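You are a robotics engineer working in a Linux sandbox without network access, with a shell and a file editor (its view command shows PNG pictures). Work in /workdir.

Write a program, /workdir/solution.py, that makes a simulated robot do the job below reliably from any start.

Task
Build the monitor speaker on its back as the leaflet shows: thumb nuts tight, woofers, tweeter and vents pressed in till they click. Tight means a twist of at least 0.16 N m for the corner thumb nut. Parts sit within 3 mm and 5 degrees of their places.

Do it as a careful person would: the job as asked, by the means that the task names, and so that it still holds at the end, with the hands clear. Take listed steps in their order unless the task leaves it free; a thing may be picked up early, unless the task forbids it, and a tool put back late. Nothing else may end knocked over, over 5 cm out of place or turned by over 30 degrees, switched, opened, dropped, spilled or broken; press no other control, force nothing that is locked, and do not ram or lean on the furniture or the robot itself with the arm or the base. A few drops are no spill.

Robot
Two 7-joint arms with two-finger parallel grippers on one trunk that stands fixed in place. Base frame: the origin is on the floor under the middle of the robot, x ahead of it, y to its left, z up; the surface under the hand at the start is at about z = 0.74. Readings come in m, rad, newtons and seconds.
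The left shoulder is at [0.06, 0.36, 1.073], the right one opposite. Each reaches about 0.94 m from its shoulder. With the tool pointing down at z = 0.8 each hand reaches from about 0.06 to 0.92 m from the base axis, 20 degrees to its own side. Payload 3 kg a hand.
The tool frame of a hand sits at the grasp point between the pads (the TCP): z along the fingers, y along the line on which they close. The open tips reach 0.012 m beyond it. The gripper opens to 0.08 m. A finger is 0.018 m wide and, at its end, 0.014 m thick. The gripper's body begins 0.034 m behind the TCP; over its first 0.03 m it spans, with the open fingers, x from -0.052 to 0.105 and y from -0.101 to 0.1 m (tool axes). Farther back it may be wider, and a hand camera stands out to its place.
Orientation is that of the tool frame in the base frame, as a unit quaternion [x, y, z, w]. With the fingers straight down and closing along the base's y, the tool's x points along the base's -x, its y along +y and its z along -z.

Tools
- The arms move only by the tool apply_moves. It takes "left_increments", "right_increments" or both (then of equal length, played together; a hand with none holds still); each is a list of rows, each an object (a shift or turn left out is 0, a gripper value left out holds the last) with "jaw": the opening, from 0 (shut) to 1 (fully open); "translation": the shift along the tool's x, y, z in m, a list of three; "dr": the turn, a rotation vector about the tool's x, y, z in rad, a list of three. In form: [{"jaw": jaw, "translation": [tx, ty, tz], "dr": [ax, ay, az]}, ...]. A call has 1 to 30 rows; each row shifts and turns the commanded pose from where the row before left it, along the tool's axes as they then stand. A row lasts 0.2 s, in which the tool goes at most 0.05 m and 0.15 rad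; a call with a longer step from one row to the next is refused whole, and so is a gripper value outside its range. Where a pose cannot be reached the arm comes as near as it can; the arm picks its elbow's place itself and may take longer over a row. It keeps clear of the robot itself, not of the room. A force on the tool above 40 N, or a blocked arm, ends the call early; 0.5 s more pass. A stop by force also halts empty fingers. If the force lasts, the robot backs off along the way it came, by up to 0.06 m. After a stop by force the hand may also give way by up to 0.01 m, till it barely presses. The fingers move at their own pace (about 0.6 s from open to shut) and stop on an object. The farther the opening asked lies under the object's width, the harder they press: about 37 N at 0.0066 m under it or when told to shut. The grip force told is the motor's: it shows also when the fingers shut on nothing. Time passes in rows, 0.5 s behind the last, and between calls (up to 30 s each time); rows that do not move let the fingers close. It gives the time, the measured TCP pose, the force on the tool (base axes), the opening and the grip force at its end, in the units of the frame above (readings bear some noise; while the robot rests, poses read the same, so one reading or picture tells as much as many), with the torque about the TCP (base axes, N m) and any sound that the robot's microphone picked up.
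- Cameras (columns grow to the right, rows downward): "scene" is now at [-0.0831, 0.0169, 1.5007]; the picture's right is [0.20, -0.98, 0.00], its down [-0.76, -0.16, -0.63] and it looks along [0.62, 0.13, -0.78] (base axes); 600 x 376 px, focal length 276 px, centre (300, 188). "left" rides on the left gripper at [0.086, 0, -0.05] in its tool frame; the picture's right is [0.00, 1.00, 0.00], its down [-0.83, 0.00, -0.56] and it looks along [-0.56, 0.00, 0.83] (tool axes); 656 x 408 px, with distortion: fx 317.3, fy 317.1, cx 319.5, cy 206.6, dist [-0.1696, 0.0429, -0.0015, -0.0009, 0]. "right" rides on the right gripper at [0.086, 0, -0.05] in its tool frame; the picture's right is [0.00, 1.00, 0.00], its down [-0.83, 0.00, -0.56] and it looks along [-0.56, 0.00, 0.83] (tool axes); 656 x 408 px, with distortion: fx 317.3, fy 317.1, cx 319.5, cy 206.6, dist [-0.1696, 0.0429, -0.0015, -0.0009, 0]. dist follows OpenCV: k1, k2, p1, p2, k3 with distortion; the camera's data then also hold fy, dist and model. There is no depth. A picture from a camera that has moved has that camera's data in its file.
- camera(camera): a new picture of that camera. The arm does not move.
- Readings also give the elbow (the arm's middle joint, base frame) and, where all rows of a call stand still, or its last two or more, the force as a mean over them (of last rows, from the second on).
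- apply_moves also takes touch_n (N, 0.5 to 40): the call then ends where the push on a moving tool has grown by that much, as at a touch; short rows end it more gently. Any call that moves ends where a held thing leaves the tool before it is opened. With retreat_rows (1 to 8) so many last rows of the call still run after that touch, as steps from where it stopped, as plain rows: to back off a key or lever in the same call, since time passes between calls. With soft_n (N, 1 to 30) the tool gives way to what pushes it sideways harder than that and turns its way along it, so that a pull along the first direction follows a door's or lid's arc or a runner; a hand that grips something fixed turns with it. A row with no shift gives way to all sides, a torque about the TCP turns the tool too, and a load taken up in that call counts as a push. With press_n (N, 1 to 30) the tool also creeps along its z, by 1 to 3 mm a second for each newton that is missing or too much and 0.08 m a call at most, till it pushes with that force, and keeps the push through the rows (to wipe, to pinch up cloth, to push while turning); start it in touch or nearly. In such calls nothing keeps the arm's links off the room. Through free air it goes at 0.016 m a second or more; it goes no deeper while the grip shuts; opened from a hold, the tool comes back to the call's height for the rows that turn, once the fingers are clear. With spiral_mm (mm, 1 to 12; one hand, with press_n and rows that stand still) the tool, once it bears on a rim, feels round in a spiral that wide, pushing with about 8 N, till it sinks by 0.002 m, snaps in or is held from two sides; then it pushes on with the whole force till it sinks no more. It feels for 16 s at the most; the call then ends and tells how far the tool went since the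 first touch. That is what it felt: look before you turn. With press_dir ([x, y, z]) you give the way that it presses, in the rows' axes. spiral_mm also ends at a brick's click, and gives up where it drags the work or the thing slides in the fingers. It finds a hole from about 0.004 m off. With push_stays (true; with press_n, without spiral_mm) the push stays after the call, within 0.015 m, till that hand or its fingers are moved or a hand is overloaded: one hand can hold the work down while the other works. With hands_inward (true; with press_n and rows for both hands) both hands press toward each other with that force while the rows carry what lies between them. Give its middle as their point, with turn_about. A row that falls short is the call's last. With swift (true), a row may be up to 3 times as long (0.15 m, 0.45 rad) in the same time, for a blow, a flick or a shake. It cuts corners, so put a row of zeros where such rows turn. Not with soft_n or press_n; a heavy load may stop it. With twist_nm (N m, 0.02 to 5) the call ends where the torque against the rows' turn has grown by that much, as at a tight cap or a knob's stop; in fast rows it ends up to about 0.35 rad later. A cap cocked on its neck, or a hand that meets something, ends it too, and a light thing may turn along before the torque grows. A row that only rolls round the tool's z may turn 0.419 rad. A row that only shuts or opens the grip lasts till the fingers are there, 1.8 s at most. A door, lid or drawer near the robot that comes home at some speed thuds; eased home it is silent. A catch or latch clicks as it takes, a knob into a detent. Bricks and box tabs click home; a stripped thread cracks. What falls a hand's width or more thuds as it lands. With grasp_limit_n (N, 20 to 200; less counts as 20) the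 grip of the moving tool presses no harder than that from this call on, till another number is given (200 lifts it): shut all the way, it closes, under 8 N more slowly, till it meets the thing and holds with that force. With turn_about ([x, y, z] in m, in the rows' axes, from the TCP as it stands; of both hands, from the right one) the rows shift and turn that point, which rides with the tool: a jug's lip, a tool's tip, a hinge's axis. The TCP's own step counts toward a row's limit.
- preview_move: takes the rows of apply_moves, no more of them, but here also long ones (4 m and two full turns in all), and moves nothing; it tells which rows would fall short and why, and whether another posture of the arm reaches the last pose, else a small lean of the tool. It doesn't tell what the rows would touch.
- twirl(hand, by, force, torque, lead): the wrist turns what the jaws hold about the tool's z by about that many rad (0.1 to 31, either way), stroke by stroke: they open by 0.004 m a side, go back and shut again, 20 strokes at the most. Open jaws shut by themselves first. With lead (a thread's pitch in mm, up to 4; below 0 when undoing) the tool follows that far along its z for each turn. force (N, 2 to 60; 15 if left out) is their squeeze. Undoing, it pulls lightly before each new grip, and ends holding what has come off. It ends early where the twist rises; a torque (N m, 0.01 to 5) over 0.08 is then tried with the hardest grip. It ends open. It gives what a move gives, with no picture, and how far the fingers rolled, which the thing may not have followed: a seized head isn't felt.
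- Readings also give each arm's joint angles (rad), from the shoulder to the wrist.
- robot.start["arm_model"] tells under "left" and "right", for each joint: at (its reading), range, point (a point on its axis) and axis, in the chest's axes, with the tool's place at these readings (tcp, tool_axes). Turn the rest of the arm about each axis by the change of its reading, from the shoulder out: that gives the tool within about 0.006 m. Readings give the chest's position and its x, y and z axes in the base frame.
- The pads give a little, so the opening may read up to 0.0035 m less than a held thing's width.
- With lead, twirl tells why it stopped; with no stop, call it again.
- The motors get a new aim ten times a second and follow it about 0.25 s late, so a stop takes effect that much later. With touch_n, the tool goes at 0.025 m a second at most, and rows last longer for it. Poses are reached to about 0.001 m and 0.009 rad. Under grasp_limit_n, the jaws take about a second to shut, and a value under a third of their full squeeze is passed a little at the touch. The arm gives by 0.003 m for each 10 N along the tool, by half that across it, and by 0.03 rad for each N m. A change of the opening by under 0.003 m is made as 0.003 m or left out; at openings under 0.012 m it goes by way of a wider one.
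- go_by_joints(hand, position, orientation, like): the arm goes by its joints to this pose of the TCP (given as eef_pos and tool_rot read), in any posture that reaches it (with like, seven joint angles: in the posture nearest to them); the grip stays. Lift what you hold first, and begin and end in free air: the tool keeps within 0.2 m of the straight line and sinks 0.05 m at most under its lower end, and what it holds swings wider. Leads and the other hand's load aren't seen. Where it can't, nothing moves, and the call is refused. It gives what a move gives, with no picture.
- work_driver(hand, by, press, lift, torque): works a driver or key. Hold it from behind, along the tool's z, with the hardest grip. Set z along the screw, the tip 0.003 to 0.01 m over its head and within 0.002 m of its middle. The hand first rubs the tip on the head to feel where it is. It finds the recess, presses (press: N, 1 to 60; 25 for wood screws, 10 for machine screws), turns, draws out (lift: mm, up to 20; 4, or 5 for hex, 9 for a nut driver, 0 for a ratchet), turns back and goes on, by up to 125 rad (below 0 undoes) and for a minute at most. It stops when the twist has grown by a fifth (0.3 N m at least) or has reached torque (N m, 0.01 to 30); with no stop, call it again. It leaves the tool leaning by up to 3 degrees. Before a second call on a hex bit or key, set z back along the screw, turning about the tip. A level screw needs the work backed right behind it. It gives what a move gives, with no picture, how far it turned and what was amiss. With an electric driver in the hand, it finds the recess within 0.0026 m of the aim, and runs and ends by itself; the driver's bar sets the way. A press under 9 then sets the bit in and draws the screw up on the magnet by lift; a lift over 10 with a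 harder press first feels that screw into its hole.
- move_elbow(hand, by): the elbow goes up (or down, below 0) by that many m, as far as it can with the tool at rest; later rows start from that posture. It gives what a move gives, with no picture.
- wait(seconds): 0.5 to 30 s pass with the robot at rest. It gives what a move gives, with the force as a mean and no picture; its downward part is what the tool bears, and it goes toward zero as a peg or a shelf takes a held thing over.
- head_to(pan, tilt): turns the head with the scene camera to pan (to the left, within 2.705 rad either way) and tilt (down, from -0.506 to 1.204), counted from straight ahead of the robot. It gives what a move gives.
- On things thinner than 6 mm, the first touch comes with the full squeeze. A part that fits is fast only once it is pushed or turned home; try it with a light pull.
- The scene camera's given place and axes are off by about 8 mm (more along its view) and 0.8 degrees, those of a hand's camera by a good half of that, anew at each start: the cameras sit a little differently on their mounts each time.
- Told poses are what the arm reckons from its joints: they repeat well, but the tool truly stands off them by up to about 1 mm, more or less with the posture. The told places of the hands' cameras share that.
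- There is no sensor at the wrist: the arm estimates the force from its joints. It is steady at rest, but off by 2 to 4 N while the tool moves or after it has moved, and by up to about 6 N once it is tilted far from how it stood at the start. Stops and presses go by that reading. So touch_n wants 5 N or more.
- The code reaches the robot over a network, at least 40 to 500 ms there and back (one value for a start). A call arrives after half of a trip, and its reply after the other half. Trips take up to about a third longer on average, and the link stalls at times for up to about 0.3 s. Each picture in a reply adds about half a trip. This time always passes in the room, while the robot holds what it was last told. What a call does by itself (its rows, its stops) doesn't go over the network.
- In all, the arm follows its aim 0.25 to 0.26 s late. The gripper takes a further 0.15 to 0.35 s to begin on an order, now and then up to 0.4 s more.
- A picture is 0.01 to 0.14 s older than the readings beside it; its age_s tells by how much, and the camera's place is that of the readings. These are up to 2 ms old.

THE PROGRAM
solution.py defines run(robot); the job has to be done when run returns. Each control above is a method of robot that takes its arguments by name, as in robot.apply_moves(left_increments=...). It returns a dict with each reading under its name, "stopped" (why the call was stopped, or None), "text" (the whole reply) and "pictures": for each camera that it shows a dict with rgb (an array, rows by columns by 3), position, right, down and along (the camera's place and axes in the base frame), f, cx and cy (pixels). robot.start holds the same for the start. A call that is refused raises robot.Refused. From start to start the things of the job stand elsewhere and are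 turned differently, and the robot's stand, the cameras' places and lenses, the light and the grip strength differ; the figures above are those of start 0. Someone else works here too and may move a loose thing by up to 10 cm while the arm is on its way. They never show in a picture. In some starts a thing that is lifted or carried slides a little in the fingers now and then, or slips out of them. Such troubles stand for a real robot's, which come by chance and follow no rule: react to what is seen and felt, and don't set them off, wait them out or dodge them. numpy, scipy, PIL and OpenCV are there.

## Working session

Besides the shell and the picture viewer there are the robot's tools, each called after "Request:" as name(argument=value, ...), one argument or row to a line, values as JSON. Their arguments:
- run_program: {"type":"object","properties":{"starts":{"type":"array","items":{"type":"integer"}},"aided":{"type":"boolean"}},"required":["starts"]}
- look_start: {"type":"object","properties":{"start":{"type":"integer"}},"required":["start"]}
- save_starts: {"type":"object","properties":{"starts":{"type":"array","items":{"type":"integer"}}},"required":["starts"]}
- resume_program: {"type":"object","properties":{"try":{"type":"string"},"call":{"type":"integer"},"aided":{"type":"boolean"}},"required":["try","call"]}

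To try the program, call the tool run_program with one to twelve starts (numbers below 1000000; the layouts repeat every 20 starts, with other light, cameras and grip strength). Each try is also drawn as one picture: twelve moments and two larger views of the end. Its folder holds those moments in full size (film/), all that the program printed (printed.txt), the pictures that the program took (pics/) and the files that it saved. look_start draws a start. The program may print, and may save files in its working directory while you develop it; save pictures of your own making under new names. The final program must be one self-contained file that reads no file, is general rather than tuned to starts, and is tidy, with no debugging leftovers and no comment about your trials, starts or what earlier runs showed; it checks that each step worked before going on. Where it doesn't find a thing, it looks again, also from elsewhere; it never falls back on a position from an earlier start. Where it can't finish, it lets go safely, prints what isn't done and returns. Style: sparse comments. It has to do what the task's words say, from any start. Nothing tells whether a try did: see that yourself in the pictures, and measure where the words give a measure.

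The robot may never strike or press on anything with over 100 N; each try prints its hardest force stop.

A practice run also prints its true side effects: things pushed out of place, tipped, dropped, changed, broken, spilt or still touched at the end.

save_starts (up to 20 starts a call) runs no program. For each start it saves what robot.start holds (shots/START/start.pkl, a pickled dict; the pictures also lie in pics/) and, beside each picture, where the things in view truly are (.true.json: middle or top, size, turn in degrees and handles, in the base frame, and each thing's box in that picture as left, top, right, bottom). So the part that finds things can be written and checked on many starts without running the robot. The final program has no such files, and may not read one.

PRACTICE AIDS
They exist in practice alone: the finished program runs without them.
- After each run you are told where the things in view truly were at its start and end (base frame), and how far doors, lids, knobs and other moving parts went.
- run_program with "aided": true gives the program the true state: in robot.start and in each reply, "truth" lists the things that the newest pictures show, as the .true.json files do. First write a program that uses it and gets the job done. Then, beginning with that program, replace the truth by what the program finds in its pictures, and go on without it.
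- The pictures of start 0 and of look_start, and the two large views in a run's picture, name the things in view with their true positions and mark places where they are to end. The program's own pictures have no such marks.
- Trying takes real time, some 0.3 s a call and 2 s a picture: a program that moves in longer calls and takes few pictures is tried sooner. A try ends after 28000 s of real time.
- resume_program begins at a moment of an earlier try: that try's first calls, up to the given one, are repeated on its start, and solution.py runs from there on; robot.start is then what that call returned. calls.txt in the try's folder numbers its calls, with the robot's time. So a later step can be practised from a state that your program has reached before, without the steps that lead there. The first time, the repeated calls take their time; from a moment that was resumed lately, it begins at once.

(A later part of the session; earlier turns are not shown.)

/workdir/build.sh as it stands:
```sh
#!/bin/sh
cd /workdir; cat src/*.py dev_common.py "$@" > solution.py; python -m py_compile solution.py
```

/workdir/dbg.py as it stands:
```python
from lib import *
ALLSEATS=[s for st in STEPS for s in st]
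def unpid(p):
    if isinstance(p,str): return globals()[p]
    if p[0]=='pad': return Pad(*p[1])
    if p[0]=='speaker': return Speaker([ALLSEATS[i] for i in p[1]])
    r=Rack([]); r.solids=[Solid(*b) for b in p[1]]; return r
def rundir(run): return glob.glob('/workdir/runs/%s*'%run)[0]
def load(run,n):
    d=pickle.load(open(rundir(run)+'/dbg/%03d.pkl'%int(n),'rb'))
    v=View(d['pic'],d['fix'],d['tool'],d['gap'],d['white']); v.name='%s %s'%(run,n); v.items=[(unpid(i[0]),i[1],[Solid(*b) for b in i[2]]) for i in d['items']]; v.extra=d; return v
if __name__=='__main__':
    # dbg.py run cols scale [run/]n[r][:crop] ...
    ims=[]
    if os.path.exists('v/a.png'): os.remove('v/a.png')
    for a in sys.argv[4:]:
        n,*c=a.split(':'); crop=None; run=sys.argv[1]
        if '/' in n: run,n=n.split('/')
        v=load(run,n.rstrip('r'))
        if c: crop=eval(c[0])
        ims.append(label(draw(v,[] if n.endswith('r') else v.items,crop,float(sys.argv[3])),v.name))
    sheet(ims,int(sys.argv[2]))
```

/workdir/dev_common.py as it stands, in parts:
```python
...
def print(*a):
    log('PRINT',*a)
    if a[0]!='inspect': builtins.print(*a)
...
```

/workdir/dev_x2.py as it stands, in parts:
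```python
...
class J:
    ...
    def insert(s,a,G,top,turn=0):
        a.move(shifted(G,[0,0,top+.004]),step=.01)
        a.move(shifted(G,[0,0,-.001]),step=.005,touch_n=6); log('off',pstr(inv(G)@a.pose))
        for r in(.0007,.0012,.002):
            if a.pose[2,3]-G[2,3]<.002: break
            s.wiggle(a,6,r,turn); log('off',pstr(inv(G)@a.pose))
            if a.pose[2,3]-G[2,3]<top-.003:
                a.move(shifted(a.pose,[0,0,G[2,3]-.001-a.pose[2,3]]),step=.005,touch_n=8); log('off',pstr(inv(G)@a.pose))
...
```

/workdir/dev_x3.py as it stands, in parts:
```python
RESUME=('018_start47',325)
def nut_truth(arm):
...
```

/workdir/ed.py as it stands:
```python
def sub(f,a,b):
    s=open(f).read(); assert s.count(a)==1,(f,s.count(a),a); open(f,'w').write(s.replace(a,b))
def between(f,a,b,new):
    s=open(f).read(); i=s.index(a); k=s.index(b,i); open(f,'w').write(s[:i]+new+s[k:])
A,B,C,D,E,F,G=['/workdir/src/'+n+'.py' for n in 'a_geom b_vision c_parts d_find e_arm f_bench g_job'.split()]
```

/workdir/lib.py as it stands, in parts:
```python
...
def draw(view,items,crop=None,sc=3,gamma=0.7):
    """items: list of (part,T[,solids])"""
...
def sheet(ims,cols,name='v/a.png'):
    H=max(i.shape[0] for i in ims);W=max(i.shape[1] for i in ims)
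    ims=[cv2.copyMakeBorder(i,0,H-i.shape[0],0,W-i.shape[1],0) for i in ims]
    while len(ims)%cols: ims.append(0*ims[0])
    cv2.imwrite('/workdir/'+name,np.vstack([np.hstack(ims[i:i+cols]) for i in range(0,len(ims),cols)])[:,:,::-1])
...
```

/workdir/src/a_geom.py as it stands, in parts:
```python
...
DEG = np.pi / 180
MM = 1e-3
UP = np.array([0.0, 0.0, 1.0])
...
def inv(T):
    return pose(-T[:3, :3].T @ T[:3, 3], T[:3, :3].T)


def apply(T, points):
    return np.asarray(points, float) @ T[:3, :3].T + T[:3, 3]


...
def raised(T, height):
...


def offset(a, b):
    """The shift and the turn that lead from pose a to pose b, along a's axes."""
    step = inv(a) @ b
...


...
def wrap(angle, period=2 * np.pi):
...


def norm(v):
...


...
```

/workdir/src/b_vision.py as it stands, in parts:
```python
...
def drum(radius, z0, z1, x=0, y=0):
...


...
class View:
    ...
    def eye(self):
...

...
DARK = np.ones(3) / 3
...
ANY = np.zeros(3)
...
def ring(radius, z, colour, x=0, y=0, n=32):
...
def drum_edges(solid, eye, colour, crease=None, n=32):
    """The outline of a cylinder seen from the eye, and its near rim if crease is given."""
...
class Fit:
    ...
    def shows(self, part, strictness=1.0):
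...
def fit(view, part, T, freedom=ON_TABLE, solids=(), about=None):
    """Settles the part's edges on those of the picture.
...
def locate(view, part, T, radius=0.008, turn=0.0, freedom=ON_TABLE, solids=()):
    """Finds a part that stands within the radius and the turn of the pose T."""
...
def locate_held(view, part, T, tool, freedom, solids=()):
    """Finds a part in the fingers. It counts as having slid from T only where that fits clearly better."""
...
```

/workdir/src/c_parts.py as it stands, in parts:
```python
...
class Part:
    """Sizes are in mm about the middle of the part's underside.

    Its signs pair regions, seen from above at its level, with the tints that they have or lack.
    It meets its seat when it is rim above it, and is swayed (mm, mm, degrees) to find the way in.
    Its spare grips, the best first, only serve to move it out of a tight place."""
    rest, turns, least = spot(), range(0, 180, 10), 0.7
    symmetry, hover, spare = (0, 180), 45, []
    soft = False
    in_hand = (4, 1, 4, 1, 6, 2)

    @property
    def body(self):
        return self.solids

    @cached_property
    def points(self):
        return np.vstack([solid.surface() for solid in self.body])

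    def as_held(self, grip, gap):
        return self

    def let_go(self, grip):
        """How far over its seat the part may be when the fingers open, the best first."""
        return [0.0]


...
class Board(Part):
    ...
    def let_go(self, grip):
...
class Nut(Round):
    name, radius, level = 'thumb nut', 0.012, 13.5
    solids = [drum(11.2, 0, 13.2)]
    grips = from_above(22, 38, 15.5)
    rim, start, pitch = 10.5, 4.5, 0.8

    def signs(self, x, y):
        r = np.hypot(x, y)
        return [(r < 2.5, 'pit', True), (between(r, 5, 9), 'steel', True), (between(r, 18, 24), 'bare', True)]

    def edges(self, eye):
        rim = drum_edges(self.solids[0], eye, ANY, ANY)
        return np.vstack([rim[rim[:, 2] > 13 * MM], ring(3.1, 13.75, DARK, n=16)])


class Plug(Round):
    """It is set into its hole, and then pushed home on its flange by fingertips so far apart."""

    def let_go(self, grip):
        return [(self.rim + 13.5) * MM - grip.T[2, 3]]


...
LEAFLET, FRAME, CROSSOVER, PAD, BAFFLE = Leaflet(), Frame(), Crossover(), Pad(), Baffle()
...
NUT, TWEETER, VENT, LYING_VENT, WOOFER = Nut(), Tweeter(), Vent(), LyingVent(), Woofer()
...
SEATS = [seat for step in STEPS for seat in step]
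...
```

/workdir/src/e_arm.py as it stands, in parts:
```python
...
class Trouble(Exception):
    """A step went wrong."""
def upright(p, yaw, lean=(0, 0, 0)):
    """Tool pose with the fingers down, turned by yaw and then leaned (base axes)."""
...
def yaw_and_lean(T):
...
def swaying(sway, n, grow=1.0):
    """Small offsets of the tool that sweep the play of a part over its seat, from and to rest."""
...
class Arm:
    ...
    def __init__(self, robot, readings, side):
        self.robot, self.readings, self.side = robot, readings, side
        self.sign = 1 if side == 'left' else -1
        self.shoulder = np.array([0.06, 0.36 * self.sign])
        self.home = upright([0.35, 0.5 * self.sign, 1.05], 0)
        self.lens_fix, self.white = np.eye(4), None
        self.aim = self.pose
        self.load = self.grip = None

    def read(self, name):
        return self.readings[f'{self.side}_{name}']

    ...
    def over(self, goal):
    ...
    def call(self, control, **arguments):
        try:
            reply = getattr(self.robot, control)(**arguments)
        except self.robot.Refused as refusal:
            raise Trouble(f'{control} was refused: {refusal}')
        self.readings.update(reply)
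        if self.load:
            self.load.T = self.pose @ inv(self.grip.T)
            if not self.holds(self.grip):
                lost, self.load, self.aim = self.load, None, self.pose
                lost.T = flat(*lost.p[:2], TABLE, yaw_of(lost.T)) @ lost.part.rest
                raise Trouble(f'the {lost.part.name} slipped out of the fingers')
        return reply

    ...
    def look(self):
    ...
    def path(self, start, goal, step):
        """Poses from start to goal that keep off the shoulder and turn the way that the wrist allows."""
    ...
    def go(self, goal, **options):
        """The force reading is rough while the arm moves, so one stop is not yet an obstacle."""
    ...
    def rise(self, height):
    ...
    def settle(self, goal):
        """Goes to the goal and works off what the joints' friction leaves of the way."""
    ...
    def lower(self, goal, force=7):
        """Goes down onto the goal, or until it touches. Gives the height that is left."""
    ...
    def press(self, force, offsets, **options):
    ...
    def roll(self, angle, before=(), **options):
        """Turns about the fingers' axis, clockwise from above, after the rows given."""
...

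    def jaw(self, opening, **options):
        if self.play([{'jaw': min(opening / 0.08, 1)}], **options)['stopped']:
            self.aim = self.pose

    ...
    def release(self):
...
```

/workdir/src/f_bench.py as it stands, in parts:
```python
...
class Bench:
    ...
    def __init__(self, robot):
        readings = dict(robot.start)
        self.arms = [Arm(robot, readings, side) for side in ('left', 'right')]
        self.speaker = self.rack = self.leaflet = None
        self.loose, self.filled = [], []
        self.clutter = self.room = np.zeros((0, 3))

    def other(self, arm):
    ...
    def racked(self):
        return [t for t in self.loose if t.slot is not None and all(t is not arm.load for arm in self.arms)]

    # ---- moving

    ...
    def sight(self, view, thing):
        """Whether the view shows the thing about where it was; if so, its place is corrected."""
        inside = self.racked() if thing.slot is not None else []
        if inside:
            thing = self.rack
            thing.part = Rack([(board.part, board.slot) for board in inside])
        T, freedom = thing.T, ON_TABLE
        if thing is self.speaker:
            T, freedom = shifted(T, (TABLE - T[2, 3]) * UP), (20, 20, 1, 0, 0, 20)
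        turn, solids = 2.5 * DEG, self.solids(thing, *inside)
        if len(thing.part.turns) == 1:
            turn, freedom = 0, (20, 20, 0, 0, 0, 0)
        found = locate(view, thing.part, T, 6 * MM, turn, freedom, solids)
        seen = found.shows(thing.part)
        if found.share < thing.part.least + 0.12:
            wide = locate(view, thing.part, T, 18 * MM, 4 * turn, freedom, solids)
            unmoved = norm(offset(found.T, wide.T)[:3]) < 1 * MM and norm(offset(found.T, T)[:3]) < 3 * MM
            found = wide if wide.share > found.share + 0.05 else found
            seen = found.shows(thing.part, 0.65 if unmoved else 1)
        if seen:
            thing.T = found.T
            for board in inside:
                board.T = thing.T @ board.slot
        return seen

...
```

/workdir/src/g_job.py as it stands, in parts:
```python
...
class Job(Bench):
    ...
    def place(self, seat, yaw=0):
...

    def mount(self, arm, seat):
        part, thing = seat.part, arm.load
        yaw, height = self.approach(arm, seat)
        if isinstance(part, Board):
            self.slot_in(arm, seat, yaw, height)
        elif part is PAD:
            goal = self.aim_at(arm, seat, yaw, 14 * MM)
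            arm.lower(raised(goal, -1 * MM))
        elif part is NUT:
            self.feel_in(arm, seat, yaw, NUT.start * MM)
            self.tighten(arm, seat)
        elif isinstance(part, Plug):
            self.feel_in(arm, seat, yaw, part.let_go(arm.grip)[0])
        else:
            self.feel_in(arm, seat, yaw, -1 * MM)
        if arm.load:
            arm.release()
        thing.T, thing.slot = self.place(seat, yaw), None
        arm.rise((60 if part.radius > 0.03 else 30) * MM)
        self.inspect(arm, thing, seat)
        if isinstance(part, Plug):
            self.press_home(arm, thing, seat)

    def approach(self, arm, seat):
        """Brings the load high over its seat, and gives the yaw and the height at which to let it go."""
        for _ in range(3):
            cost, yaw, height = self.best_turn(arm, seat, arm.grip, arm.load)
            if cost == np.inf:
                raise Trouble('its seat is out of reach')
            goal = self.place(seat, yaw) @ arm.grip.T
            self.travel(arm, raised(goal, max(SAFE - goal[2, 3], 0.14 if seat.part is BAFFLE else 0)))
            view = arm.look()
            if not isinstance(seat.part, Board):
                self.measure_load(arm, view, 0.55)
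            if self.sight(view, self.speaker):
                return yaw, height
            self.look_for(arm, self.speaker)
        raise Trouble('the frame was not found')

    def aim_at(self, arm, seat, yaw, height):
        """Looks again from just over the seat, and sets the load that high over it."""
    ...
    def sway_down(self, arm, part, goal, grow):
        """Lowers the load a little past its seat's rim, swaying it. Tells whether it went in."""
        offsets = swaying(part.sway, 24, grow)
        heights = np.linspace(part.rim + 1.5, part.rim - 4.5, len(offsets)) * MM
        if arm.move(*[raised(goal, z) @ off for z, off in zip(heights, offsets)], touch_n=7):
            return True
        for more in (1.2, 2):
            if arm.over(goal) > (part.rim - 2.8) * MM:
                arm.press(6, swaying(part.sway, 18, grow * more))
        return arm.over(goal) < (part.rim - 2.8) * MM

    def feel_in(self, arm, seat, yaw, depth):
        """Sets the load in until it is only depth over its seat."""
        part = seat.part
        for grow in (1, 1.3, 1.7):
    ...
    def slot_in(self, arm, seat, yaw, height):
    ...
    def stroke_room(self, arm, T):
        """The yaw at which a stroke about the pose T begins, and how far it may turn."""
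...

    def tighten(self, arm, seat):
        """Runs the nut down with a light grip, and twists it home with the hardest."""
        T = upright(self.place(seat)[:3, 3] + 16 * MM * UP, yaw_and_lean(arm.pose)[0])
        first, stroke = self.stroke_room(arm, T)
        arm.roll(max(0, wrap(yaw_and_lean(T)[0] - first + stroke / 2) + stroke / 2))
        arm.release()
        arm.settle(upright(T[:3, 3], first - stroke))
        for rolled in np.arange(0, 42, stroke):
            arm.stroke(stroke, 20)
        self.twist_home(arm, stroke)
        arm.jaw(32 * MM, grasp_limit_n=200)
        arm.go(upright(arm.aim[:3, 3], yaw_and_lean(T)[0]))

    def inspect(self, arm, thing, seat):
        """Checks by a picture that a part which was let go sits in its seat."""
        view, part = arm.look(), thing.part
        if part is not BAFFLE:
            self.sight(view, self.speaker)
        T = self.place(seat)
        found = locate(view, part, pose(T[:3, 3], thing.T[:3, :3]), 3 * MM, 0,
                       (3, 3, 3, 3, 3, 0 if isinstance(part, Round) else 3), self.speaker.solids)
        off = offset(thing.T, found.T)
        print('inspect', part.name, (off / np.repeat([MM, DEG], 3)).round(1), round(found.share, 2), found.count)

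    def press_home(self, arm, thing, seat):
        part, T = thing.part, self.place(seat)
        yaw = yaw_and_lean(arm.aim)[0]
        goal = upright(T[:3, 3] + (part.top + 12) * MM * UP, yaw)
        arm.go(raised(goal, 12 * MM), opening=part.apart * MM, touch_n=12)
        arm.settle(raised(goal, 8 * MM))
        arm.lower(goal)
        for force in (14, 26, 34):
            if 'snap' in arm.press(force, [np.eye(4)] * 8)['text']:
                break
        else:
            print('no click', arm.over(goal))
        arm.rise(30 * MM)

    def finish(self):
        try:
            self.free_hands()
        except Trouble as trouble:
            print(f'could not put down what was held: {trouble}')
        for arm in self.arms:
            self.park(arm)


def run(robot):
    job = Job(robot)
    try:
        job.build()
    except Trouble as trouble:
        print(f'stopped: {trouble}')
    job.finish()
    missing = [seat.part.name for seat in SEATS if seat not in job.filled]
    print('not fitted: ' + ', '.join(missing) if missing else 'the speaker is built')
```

```bash
cd /workdir && cat > t_n1.py <<'E'
from dbg import *
import itertools
vs=[load('018_start47',n) for n in (71,77,81,85,93)]
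hs=[load('018_start47',n) for n in (79,83,87,89,91)]
res=[]
for rr,dz,br in itertools.product((10.8,11.0,11.2),(-.5,-.2,.1,.4),(3.1,3.3,3.5)):
    class N(Nut):
        solids=[drum(rr,0,13.2)]
        def edges(self,eye):
            rim = drum_edges(self.solids[0], eye, ANY, ANY)
            e=np.vstack([rim[rim[:, 2] > 13 * MM], ring(br, 13.2+dz, DARK, n=16)]); return e
    s=[fit(v,N(),v.items[-1][1],(20,20,0,0,0,0)).share for v in vs]
    fs=[fit(v,N(),[i for i in v.items if i[0] is NUT][0][1],NUT.in_hand,(),v.tool) for v in hs]
    h=[f.share for f in fs]
    res.append((round(np.mean(s)+np.mean(h),2),rr,dz,br,np.round(s,2),np.round(h,2),np.mean([(inv(v.tool)@f.T)[:3,3] for v,f in zip(hs,fs)],0)*1e3))
for r in sorted(res,key=lambda r:-r[0])[:8]: print(r)
print([r for r in res if r[1:4]==(11.2,.4,3.1)])
E
python t_n1.py; python - <<'E'
import sys; sys.path.insert(0,'/workdir')
import os; os.chdir('/workdir')
from dbg import *
ims=[]
for n in (79,83,87):
    v=load('018_start47',n); ims.append(draw(v,[i for i in v.items if i[0] is NUT],130,4))
sheet(ims,3)
E
```

```text
(np.float64(1.77), 11.0, -0.5, 3.3, array([0.98, 0.81, 0.83, 0.98, 0.92]), array([0.84, 0.83, 0.78, 0.95, 0.95]), array([-3.45,  0.58, 16.38]))
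(np.float64(1.76), 11.0, -0.5, 3.1, array([0.9 , 0.79, 0.83, 0.85, 0.88]), array([0.82, 0.83, 1.  , 0.95, 0.97]), array([-1.45,  0.56, 15.38]))
(np.float64(1.76), 11.2, -0.5, 3.3, array([0.96, 0.69, 0.88, 0.98, 0.73]), array([0.83, 0.85, 0.94, 0.97, 0.97]), array([-4.35,  0.59, 16.9 ]))
(np.float64(1.75), 11.0, 0.1, 3.3, array([0.98, 0.77, 0.77, 0.96, 0.81]), array([0.97, 0.94, 0.83, 0.84, 0.86]), array([-4.35,  0.48, 16.94]))
(np.float64(1.74), 11.0, -0.2, 3.5, array([0.98, 0.73, 0.79, 1.  , 0.88]), array([0.97, 0.97, 0.78, 0.78, 0.84]), array([-5.37,  0.53, 17.4 ]))
(np.float64(1.73), 10.8, -0.2, 3.3, array([0.88, 0.88, 0.79, 0.9 , 0.92]), array([0.92, 0.92, 0.81, 0.82, 0.82]), array([-2.97,  0.47, 16.11]))
(np.float64(1.73), 11.0, -0.2, 3.3, array([0.98, 0.79, 0.81, 1.  , 0.92]), array([0.84, 0.86, 0.83, 0.81, 0.81]), array([-4.17,  0.5 , 16.79]))
(np.float64(1.72), 10.8, 0.1, 3.3, array([0.9 , 0.81, 0.69, 0.85, 0.85]), array([0.97, 0.94, 0.81, 0.87, 0.89]), array([-3.75,  0.46, 16.56]))
[(np.float64(1.62), 11.2, 0.4, 3.1, array([0.73, 0.81, 0.75, 0.79, 0.79]), array([0.75, 0.79, 0.86, 0.92, 0.92]), array([-3.26,  0.51, 16.53]))]
```

View /workdir/v/a.png

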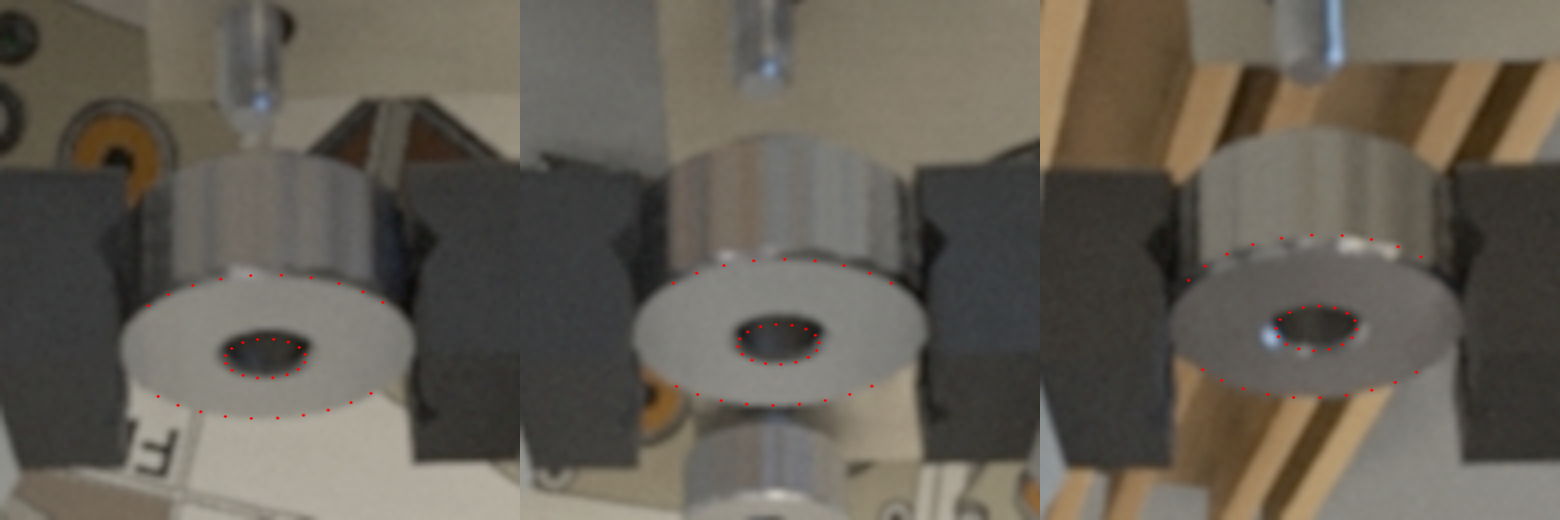

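```bash
cd /workdir && python - <<'E'
from ed import *
sub(C,"solids = [drum(11.2, 0, 13.2)]","solids = [drum(11, 0, 13.2)]")
sub(C,"ring(3.1, 13.75, DARK, n=16)","ring(3.25, 12.9, DARK, n=16)")
sub(C,"""    name, radius, level = 'thumb nut', 0.012, 13.5""","""    name, radius, level, least = 'thumb nut', 0.012, 13.5, 0.62""")
sub(C,"    rim, start, pitch = 10.5, 4.5, 0.8","    rim, start, top = 10.5, 4.5, 13.2")
sub(E,"""        self.load = self.grip = None

""","""        self.load = self.grip = None
        self.clicks = 0

""")
sub(E,"""        self.readings.update(reply)
""","""        self.readings.update(reply)
        self.clicks += 'snap' in reply['text']
""")
sub(E,"""    def jaw(self, opening""","""    def meets_twist(self, torque):
        \"\"\"Whether what is between the fingers resists a turn with that torque.\"\"\"
        reply = self.call('twirl', hand=self.side, by=0.6, force=40, torque=torque)
        self.aim = self.pose
        return 'rose to the torque' in reply['text']

    def jaw(self, opening""")
sub(F,"""        return [t for t in self.loose if t.slot is not None and all(t is not arm.load for arm in self.arms)]
""","""        return [t for t in self.loose if t.slot is not None and all(t is not arm.load for arm in self.arms)
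                and norm(offset(self.rack.T @ t.slot, t.T)) < 0.01]
""")
sub(F,"""        inside = self.racked() if thing.slot is not None else []
        if inside:""","""        inside = self.racked() if thing in self.racked() else []
        if inside:""")
sub(F,"""        inside = self.racked() if thing.slot is not None else []
        thing, views""","""        inside = self.racked() if thing in self.racked() else []
        thing, views""")
between(G,"    def mount(self, arm, seat):","    def approach(",'''    def mount(self, arm, seat):
        part, thing, clicks = seat.part, arm.load, arm.clicks
        yaw, height = self.approach(arm, seat)
        if isinstance(part, Board):
            self.slot_in(arm, seat, yaw, height)
        elif part is PAD:
            arm.lower(raised(self.aim_at(arm, seat, yaw, 14 * MM), -1 * MM))
        elif isinstance(part, Plug):
            self.feel_in(arm, seat, yaw, part.let_go(arm.grip)[0])
        else:
            self.feel_in(arm, seat, yaw, (NUT.start if part is NUT else -1) * MM)
        if part is NUT:
            return self.tighten(arm, seat)
        arm.release()
        arm.rise((60 if part.radius > 0.03 else 30) * MM)
        self.inspect(self.other(arm) if isinstance(part, Board) else arm, thing, seat, yaw)
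        if isinstance(part, Plug):
            self.press_home(arm, seat, clicks)

''')
sub(G,"""        for more in (1.2, 2):
            if arm.over(goal) > (part.rim - 2.8) * MM:
                arm.press(6, swaying(part.sway, 18, grow * more))
        return""","""        for more in (1.2, 2):
            if arm.over(goal) < (part.rim - 2.8) * MM:
                break
            if part is NUT:
                arm.press(8, [np.eye(4)] * 3, spiral_mm=2 * more)
            else:
                arm.press(6, swaying(part.sway, 18, grow * more))
        return""")
between(G,"    def tighten(self, arm, seat):","    def finish(",'''    def tighten(self, arm, seat):
        """Runs the nut down with a light grip, twists it home with the hardest, and tries its twist."""
        yaw = yaw_and_lean(arm.pose)[0]
        p = self.place(seat)[:3, 3] + 16 * MM * UP
        first, stroke = self.stroke_room(arm, upright(p, yaw))
        arm.roll(max(0, wrap(yaw - first + stroke / 2) + stroke / 2))
        arm.release()
        for angle in (41, 12, 12):
            arm.settle(upright(p, first - stroke))
            for force in [20] * int(angle / stroke + 1) + [200, 200]:
                arm.stroke(stroke, force)
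                if arm.gap < 15 * MM:
                    arm.jaw(32 * MM, grasp_limit_n=200)
                    raise Trouble('it came off its stud')
            arm.jaw(32 * MM)
            arm.go(upright(p, first - stroke + min(stroke, 1.2)))
            if arm.meets_twist(0.18):
                break
        else:
            self.faults.append('a thumb nut is not tight')
        arm.jaw(32 * MM, grasp_limit_n=200)
        arm.rise(30 * MM)

    def inspect(self, arm, thing, seat, yaw):
        """Checks by this arm's camera that a part which was let go sits in its seat."""
        view, part = arm.look(), thing.part
        known, hands = self.speaker.T, [solid for other in self.arms if other is not arm for solid in other.hand]
        if part is not BAFFLE:
            self.sight(view, self.speaker)
        T = self.place(seat, yaw)
        if isinstance(part, Board):
            self.speaker.T = known
            found = locate_held(view, part, T, T, (1, 0.3, 8, 0.1, 8, 0.1), self.speaker.solids + hands)
        else:
            found = locate(view, part, T, 3 * MM, 0, (3, 3, 3, 3, 3, 0 if isinstance(part, Round) else 3),
                           self.speaker.solids)
        off = offset(T, found.T)
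        print('inspect', part.name, (off / np.repeat([MM, DEG], 3)).round(1), round(found.share, 2), found.count)
        if found.shows(part) and (norm(off[:2]) > 2.6 * MM or off[2] > part.slack * MM or norm(off[3:]) > 4 * DEG):
            thing.T = found.T
            raise Trouble('it does not sit right')
        thing.T = T

    def press_home(self, arm, seat, clicks):
        """Pushes on the flange with both fingertips, harder each time, until it clicks."""
        part, yaw = seat.part, yaw_and_lean(arm.aim)[0]
        for forces in ((14, 26, 32), (26, 36)):
            goal = upright(self.place(seat)[:3, 3] + (part.top + 12) * MM * UP, yaw)
            arm.go(raised(goal, 12 * MM), opening=part.apart * MM, touch_n=12)
            arm.settle(raised(goal, 8 * MM))
            arm.lower(goal)
            for force in forces:
                if arm.clicks == clicks:
                    arm.press(force, [np.eye(4)] * 8)
            arm.rise(30 * MM)
            if arm.clicks > clicks:
                return
            self.sight(arm.look(), self.speaker)
        self.faults.append(f'a {part.name} did not click')

''')
sub(G,"""    missing = [seat.part.name for seat in SEATS if seat not in job.filled]
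    print('not fitted: ' + ', '.join(missing) if missing else 'the speaker is built')""",
"""    faults = job.faults + [f'a {seat.part.name} is not fitted' for seat in SEATS if seat not in job.filled]
    print('not done: ' + '; '.join(faults) if faults else 'the speaker is built')""")
sub(F,"self.loose, self.filled = [], []","self.loose, self.filled, self.faults = [], [], []")
sub(C,"""    soft = False
""","""    soft, slack = False, 2.6
""")
sub(C,"""    Its spare grips,""","""    When it has been let go, it may stand slack above its seat.
    Its spare grips,""")
sub(C,"""    \"\"\"It is set into its hole, and then pushed home on its flange by fingertips so far apart.\"\"\"
""","""    \"\"\"It is set into its hole, and then pushed home on its flange by fingertips so far apart.\"\"\"
    slack = 6
""")
E
grep -n "slot" src/*.py | grep -v "slot_in\|slots"
```

```text
src/c_parts.py:182:                       + [board.solids[0].moved(slot) for board, slot in boards])
src/d_find.py:10:    """A part and where it is. A board also has its slot in the rack."""
src/d_find.py:12:    def __init__(self, part, T, slot=None):
src/d_find.py:13:        self.part, self.T, self.slot = part, T, slot
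src/f_bench.py:36:        return [t for t in self.loose if t.slot is not None and all(t is not arm.load for arm in self.arms)
src/f_bench.py:37:                and norm(offset(self.rack.T @ t.slot, t.T)) < 0.01]
src/f_bench.py:136:        rack = Rack([(board.part, board.slot) for board in racked])
src/f_bench.py:140:            self.loose += [Thing(board.part, self.rack.T @ board.slot, board.slot) for board in racked]
src/f_bench.py:161:            thing.part = Rack([(board.part, board.slot) for board in inside])
src/f_bench.py:178:                board.T = thing.T @ board.slot
src/f_bench.py:196:            board.T = thing.T @ board.slot
src/g_job.py:42:                T = self.free_place(arm, thing, arm.grip) if thing.slot is None else self.rack.T @ thing.slot
src/g_job.py:125:        ways = self.ways_out(thing) if thing.slot is None else []
```

```bash
cd /workdir && python - <<'E'
from ed import *
between(G,"        off = offset(T, found.T)\n        print('inspect'","            thing.T = found.T",'''        off, lift = offset(T, found.T), (apply(found.T, part.points) - apply(T, part.points))[:, 2].max()
        print('inspect', part.name, (off / np.repeat([MM, DEG], 3)).round(1), round(lift / MM, 1), round(found.share, 2), found.count)
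        if found.shows(part) and (norm(off[:2]) > 2.6 * MM or lift > part.slack * MM or norm(off[3:]) > 4 * DEG):
''')
sub(C,"soft, slack = False, 2.6","soft, slack = False, 3.2")
E
./build.sh && python t_j1.py 0 2>&1 | tail -22
```

```text
Traceback (most recent call last):
  File "/workdir/t_j1.py", line 28, in <module>
    t0=time.time(); j=studied(k); out=['%d %s'%(k,j.name)]; notes=[]
                      ~~~~~~~^^^
  File "/workdir/t_j1.py", line 18, in studied
    j.speaker=Thing(Speaker(),S); j.leaflet=Thing(LEAFLET,L); j.rack=Thing(Rack([(t.part,t.slot) for t in j.racked()]),R)
                                                                                                          ~~~~~~~~^^
  File "/workdir/src/f_bench.py", line 37, in racked
    and norm(offset(self.rack.T @ t.slot, t.T)) < 0.01]
                    ^^^^^^^^^^^
AttributeError: 'NoneType' object has no attribute 'T'
```

```bash
cd /workdir && sed -i 's/for t in j.racked()\]),R)/for t in j.loose if t.slot is not None]),R)/' t_j1.py && python t_j1.py 0 2>&1 | tail -22
```

```text
0 22 boaL0.0 padL4.0 RELAY(damping pad left cl20.7 w60 lean27 [0.6  0.22]->[0.66 0.28]) boaL3.7h0w30 boaL2.2h0w40 boaL0.9h0w0 boaL0.8h0w0 bafL0.6 nutR1.0 nutR1.2 nutL1.3 nutR1.0 tweR0.6 venR1.3 RELAY(bass vent right cl20.9 w44 lean0 [ 0.4  -0.14]->[ 0.39 -0.18]) wooL3.3 wooR2.2 11s
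```

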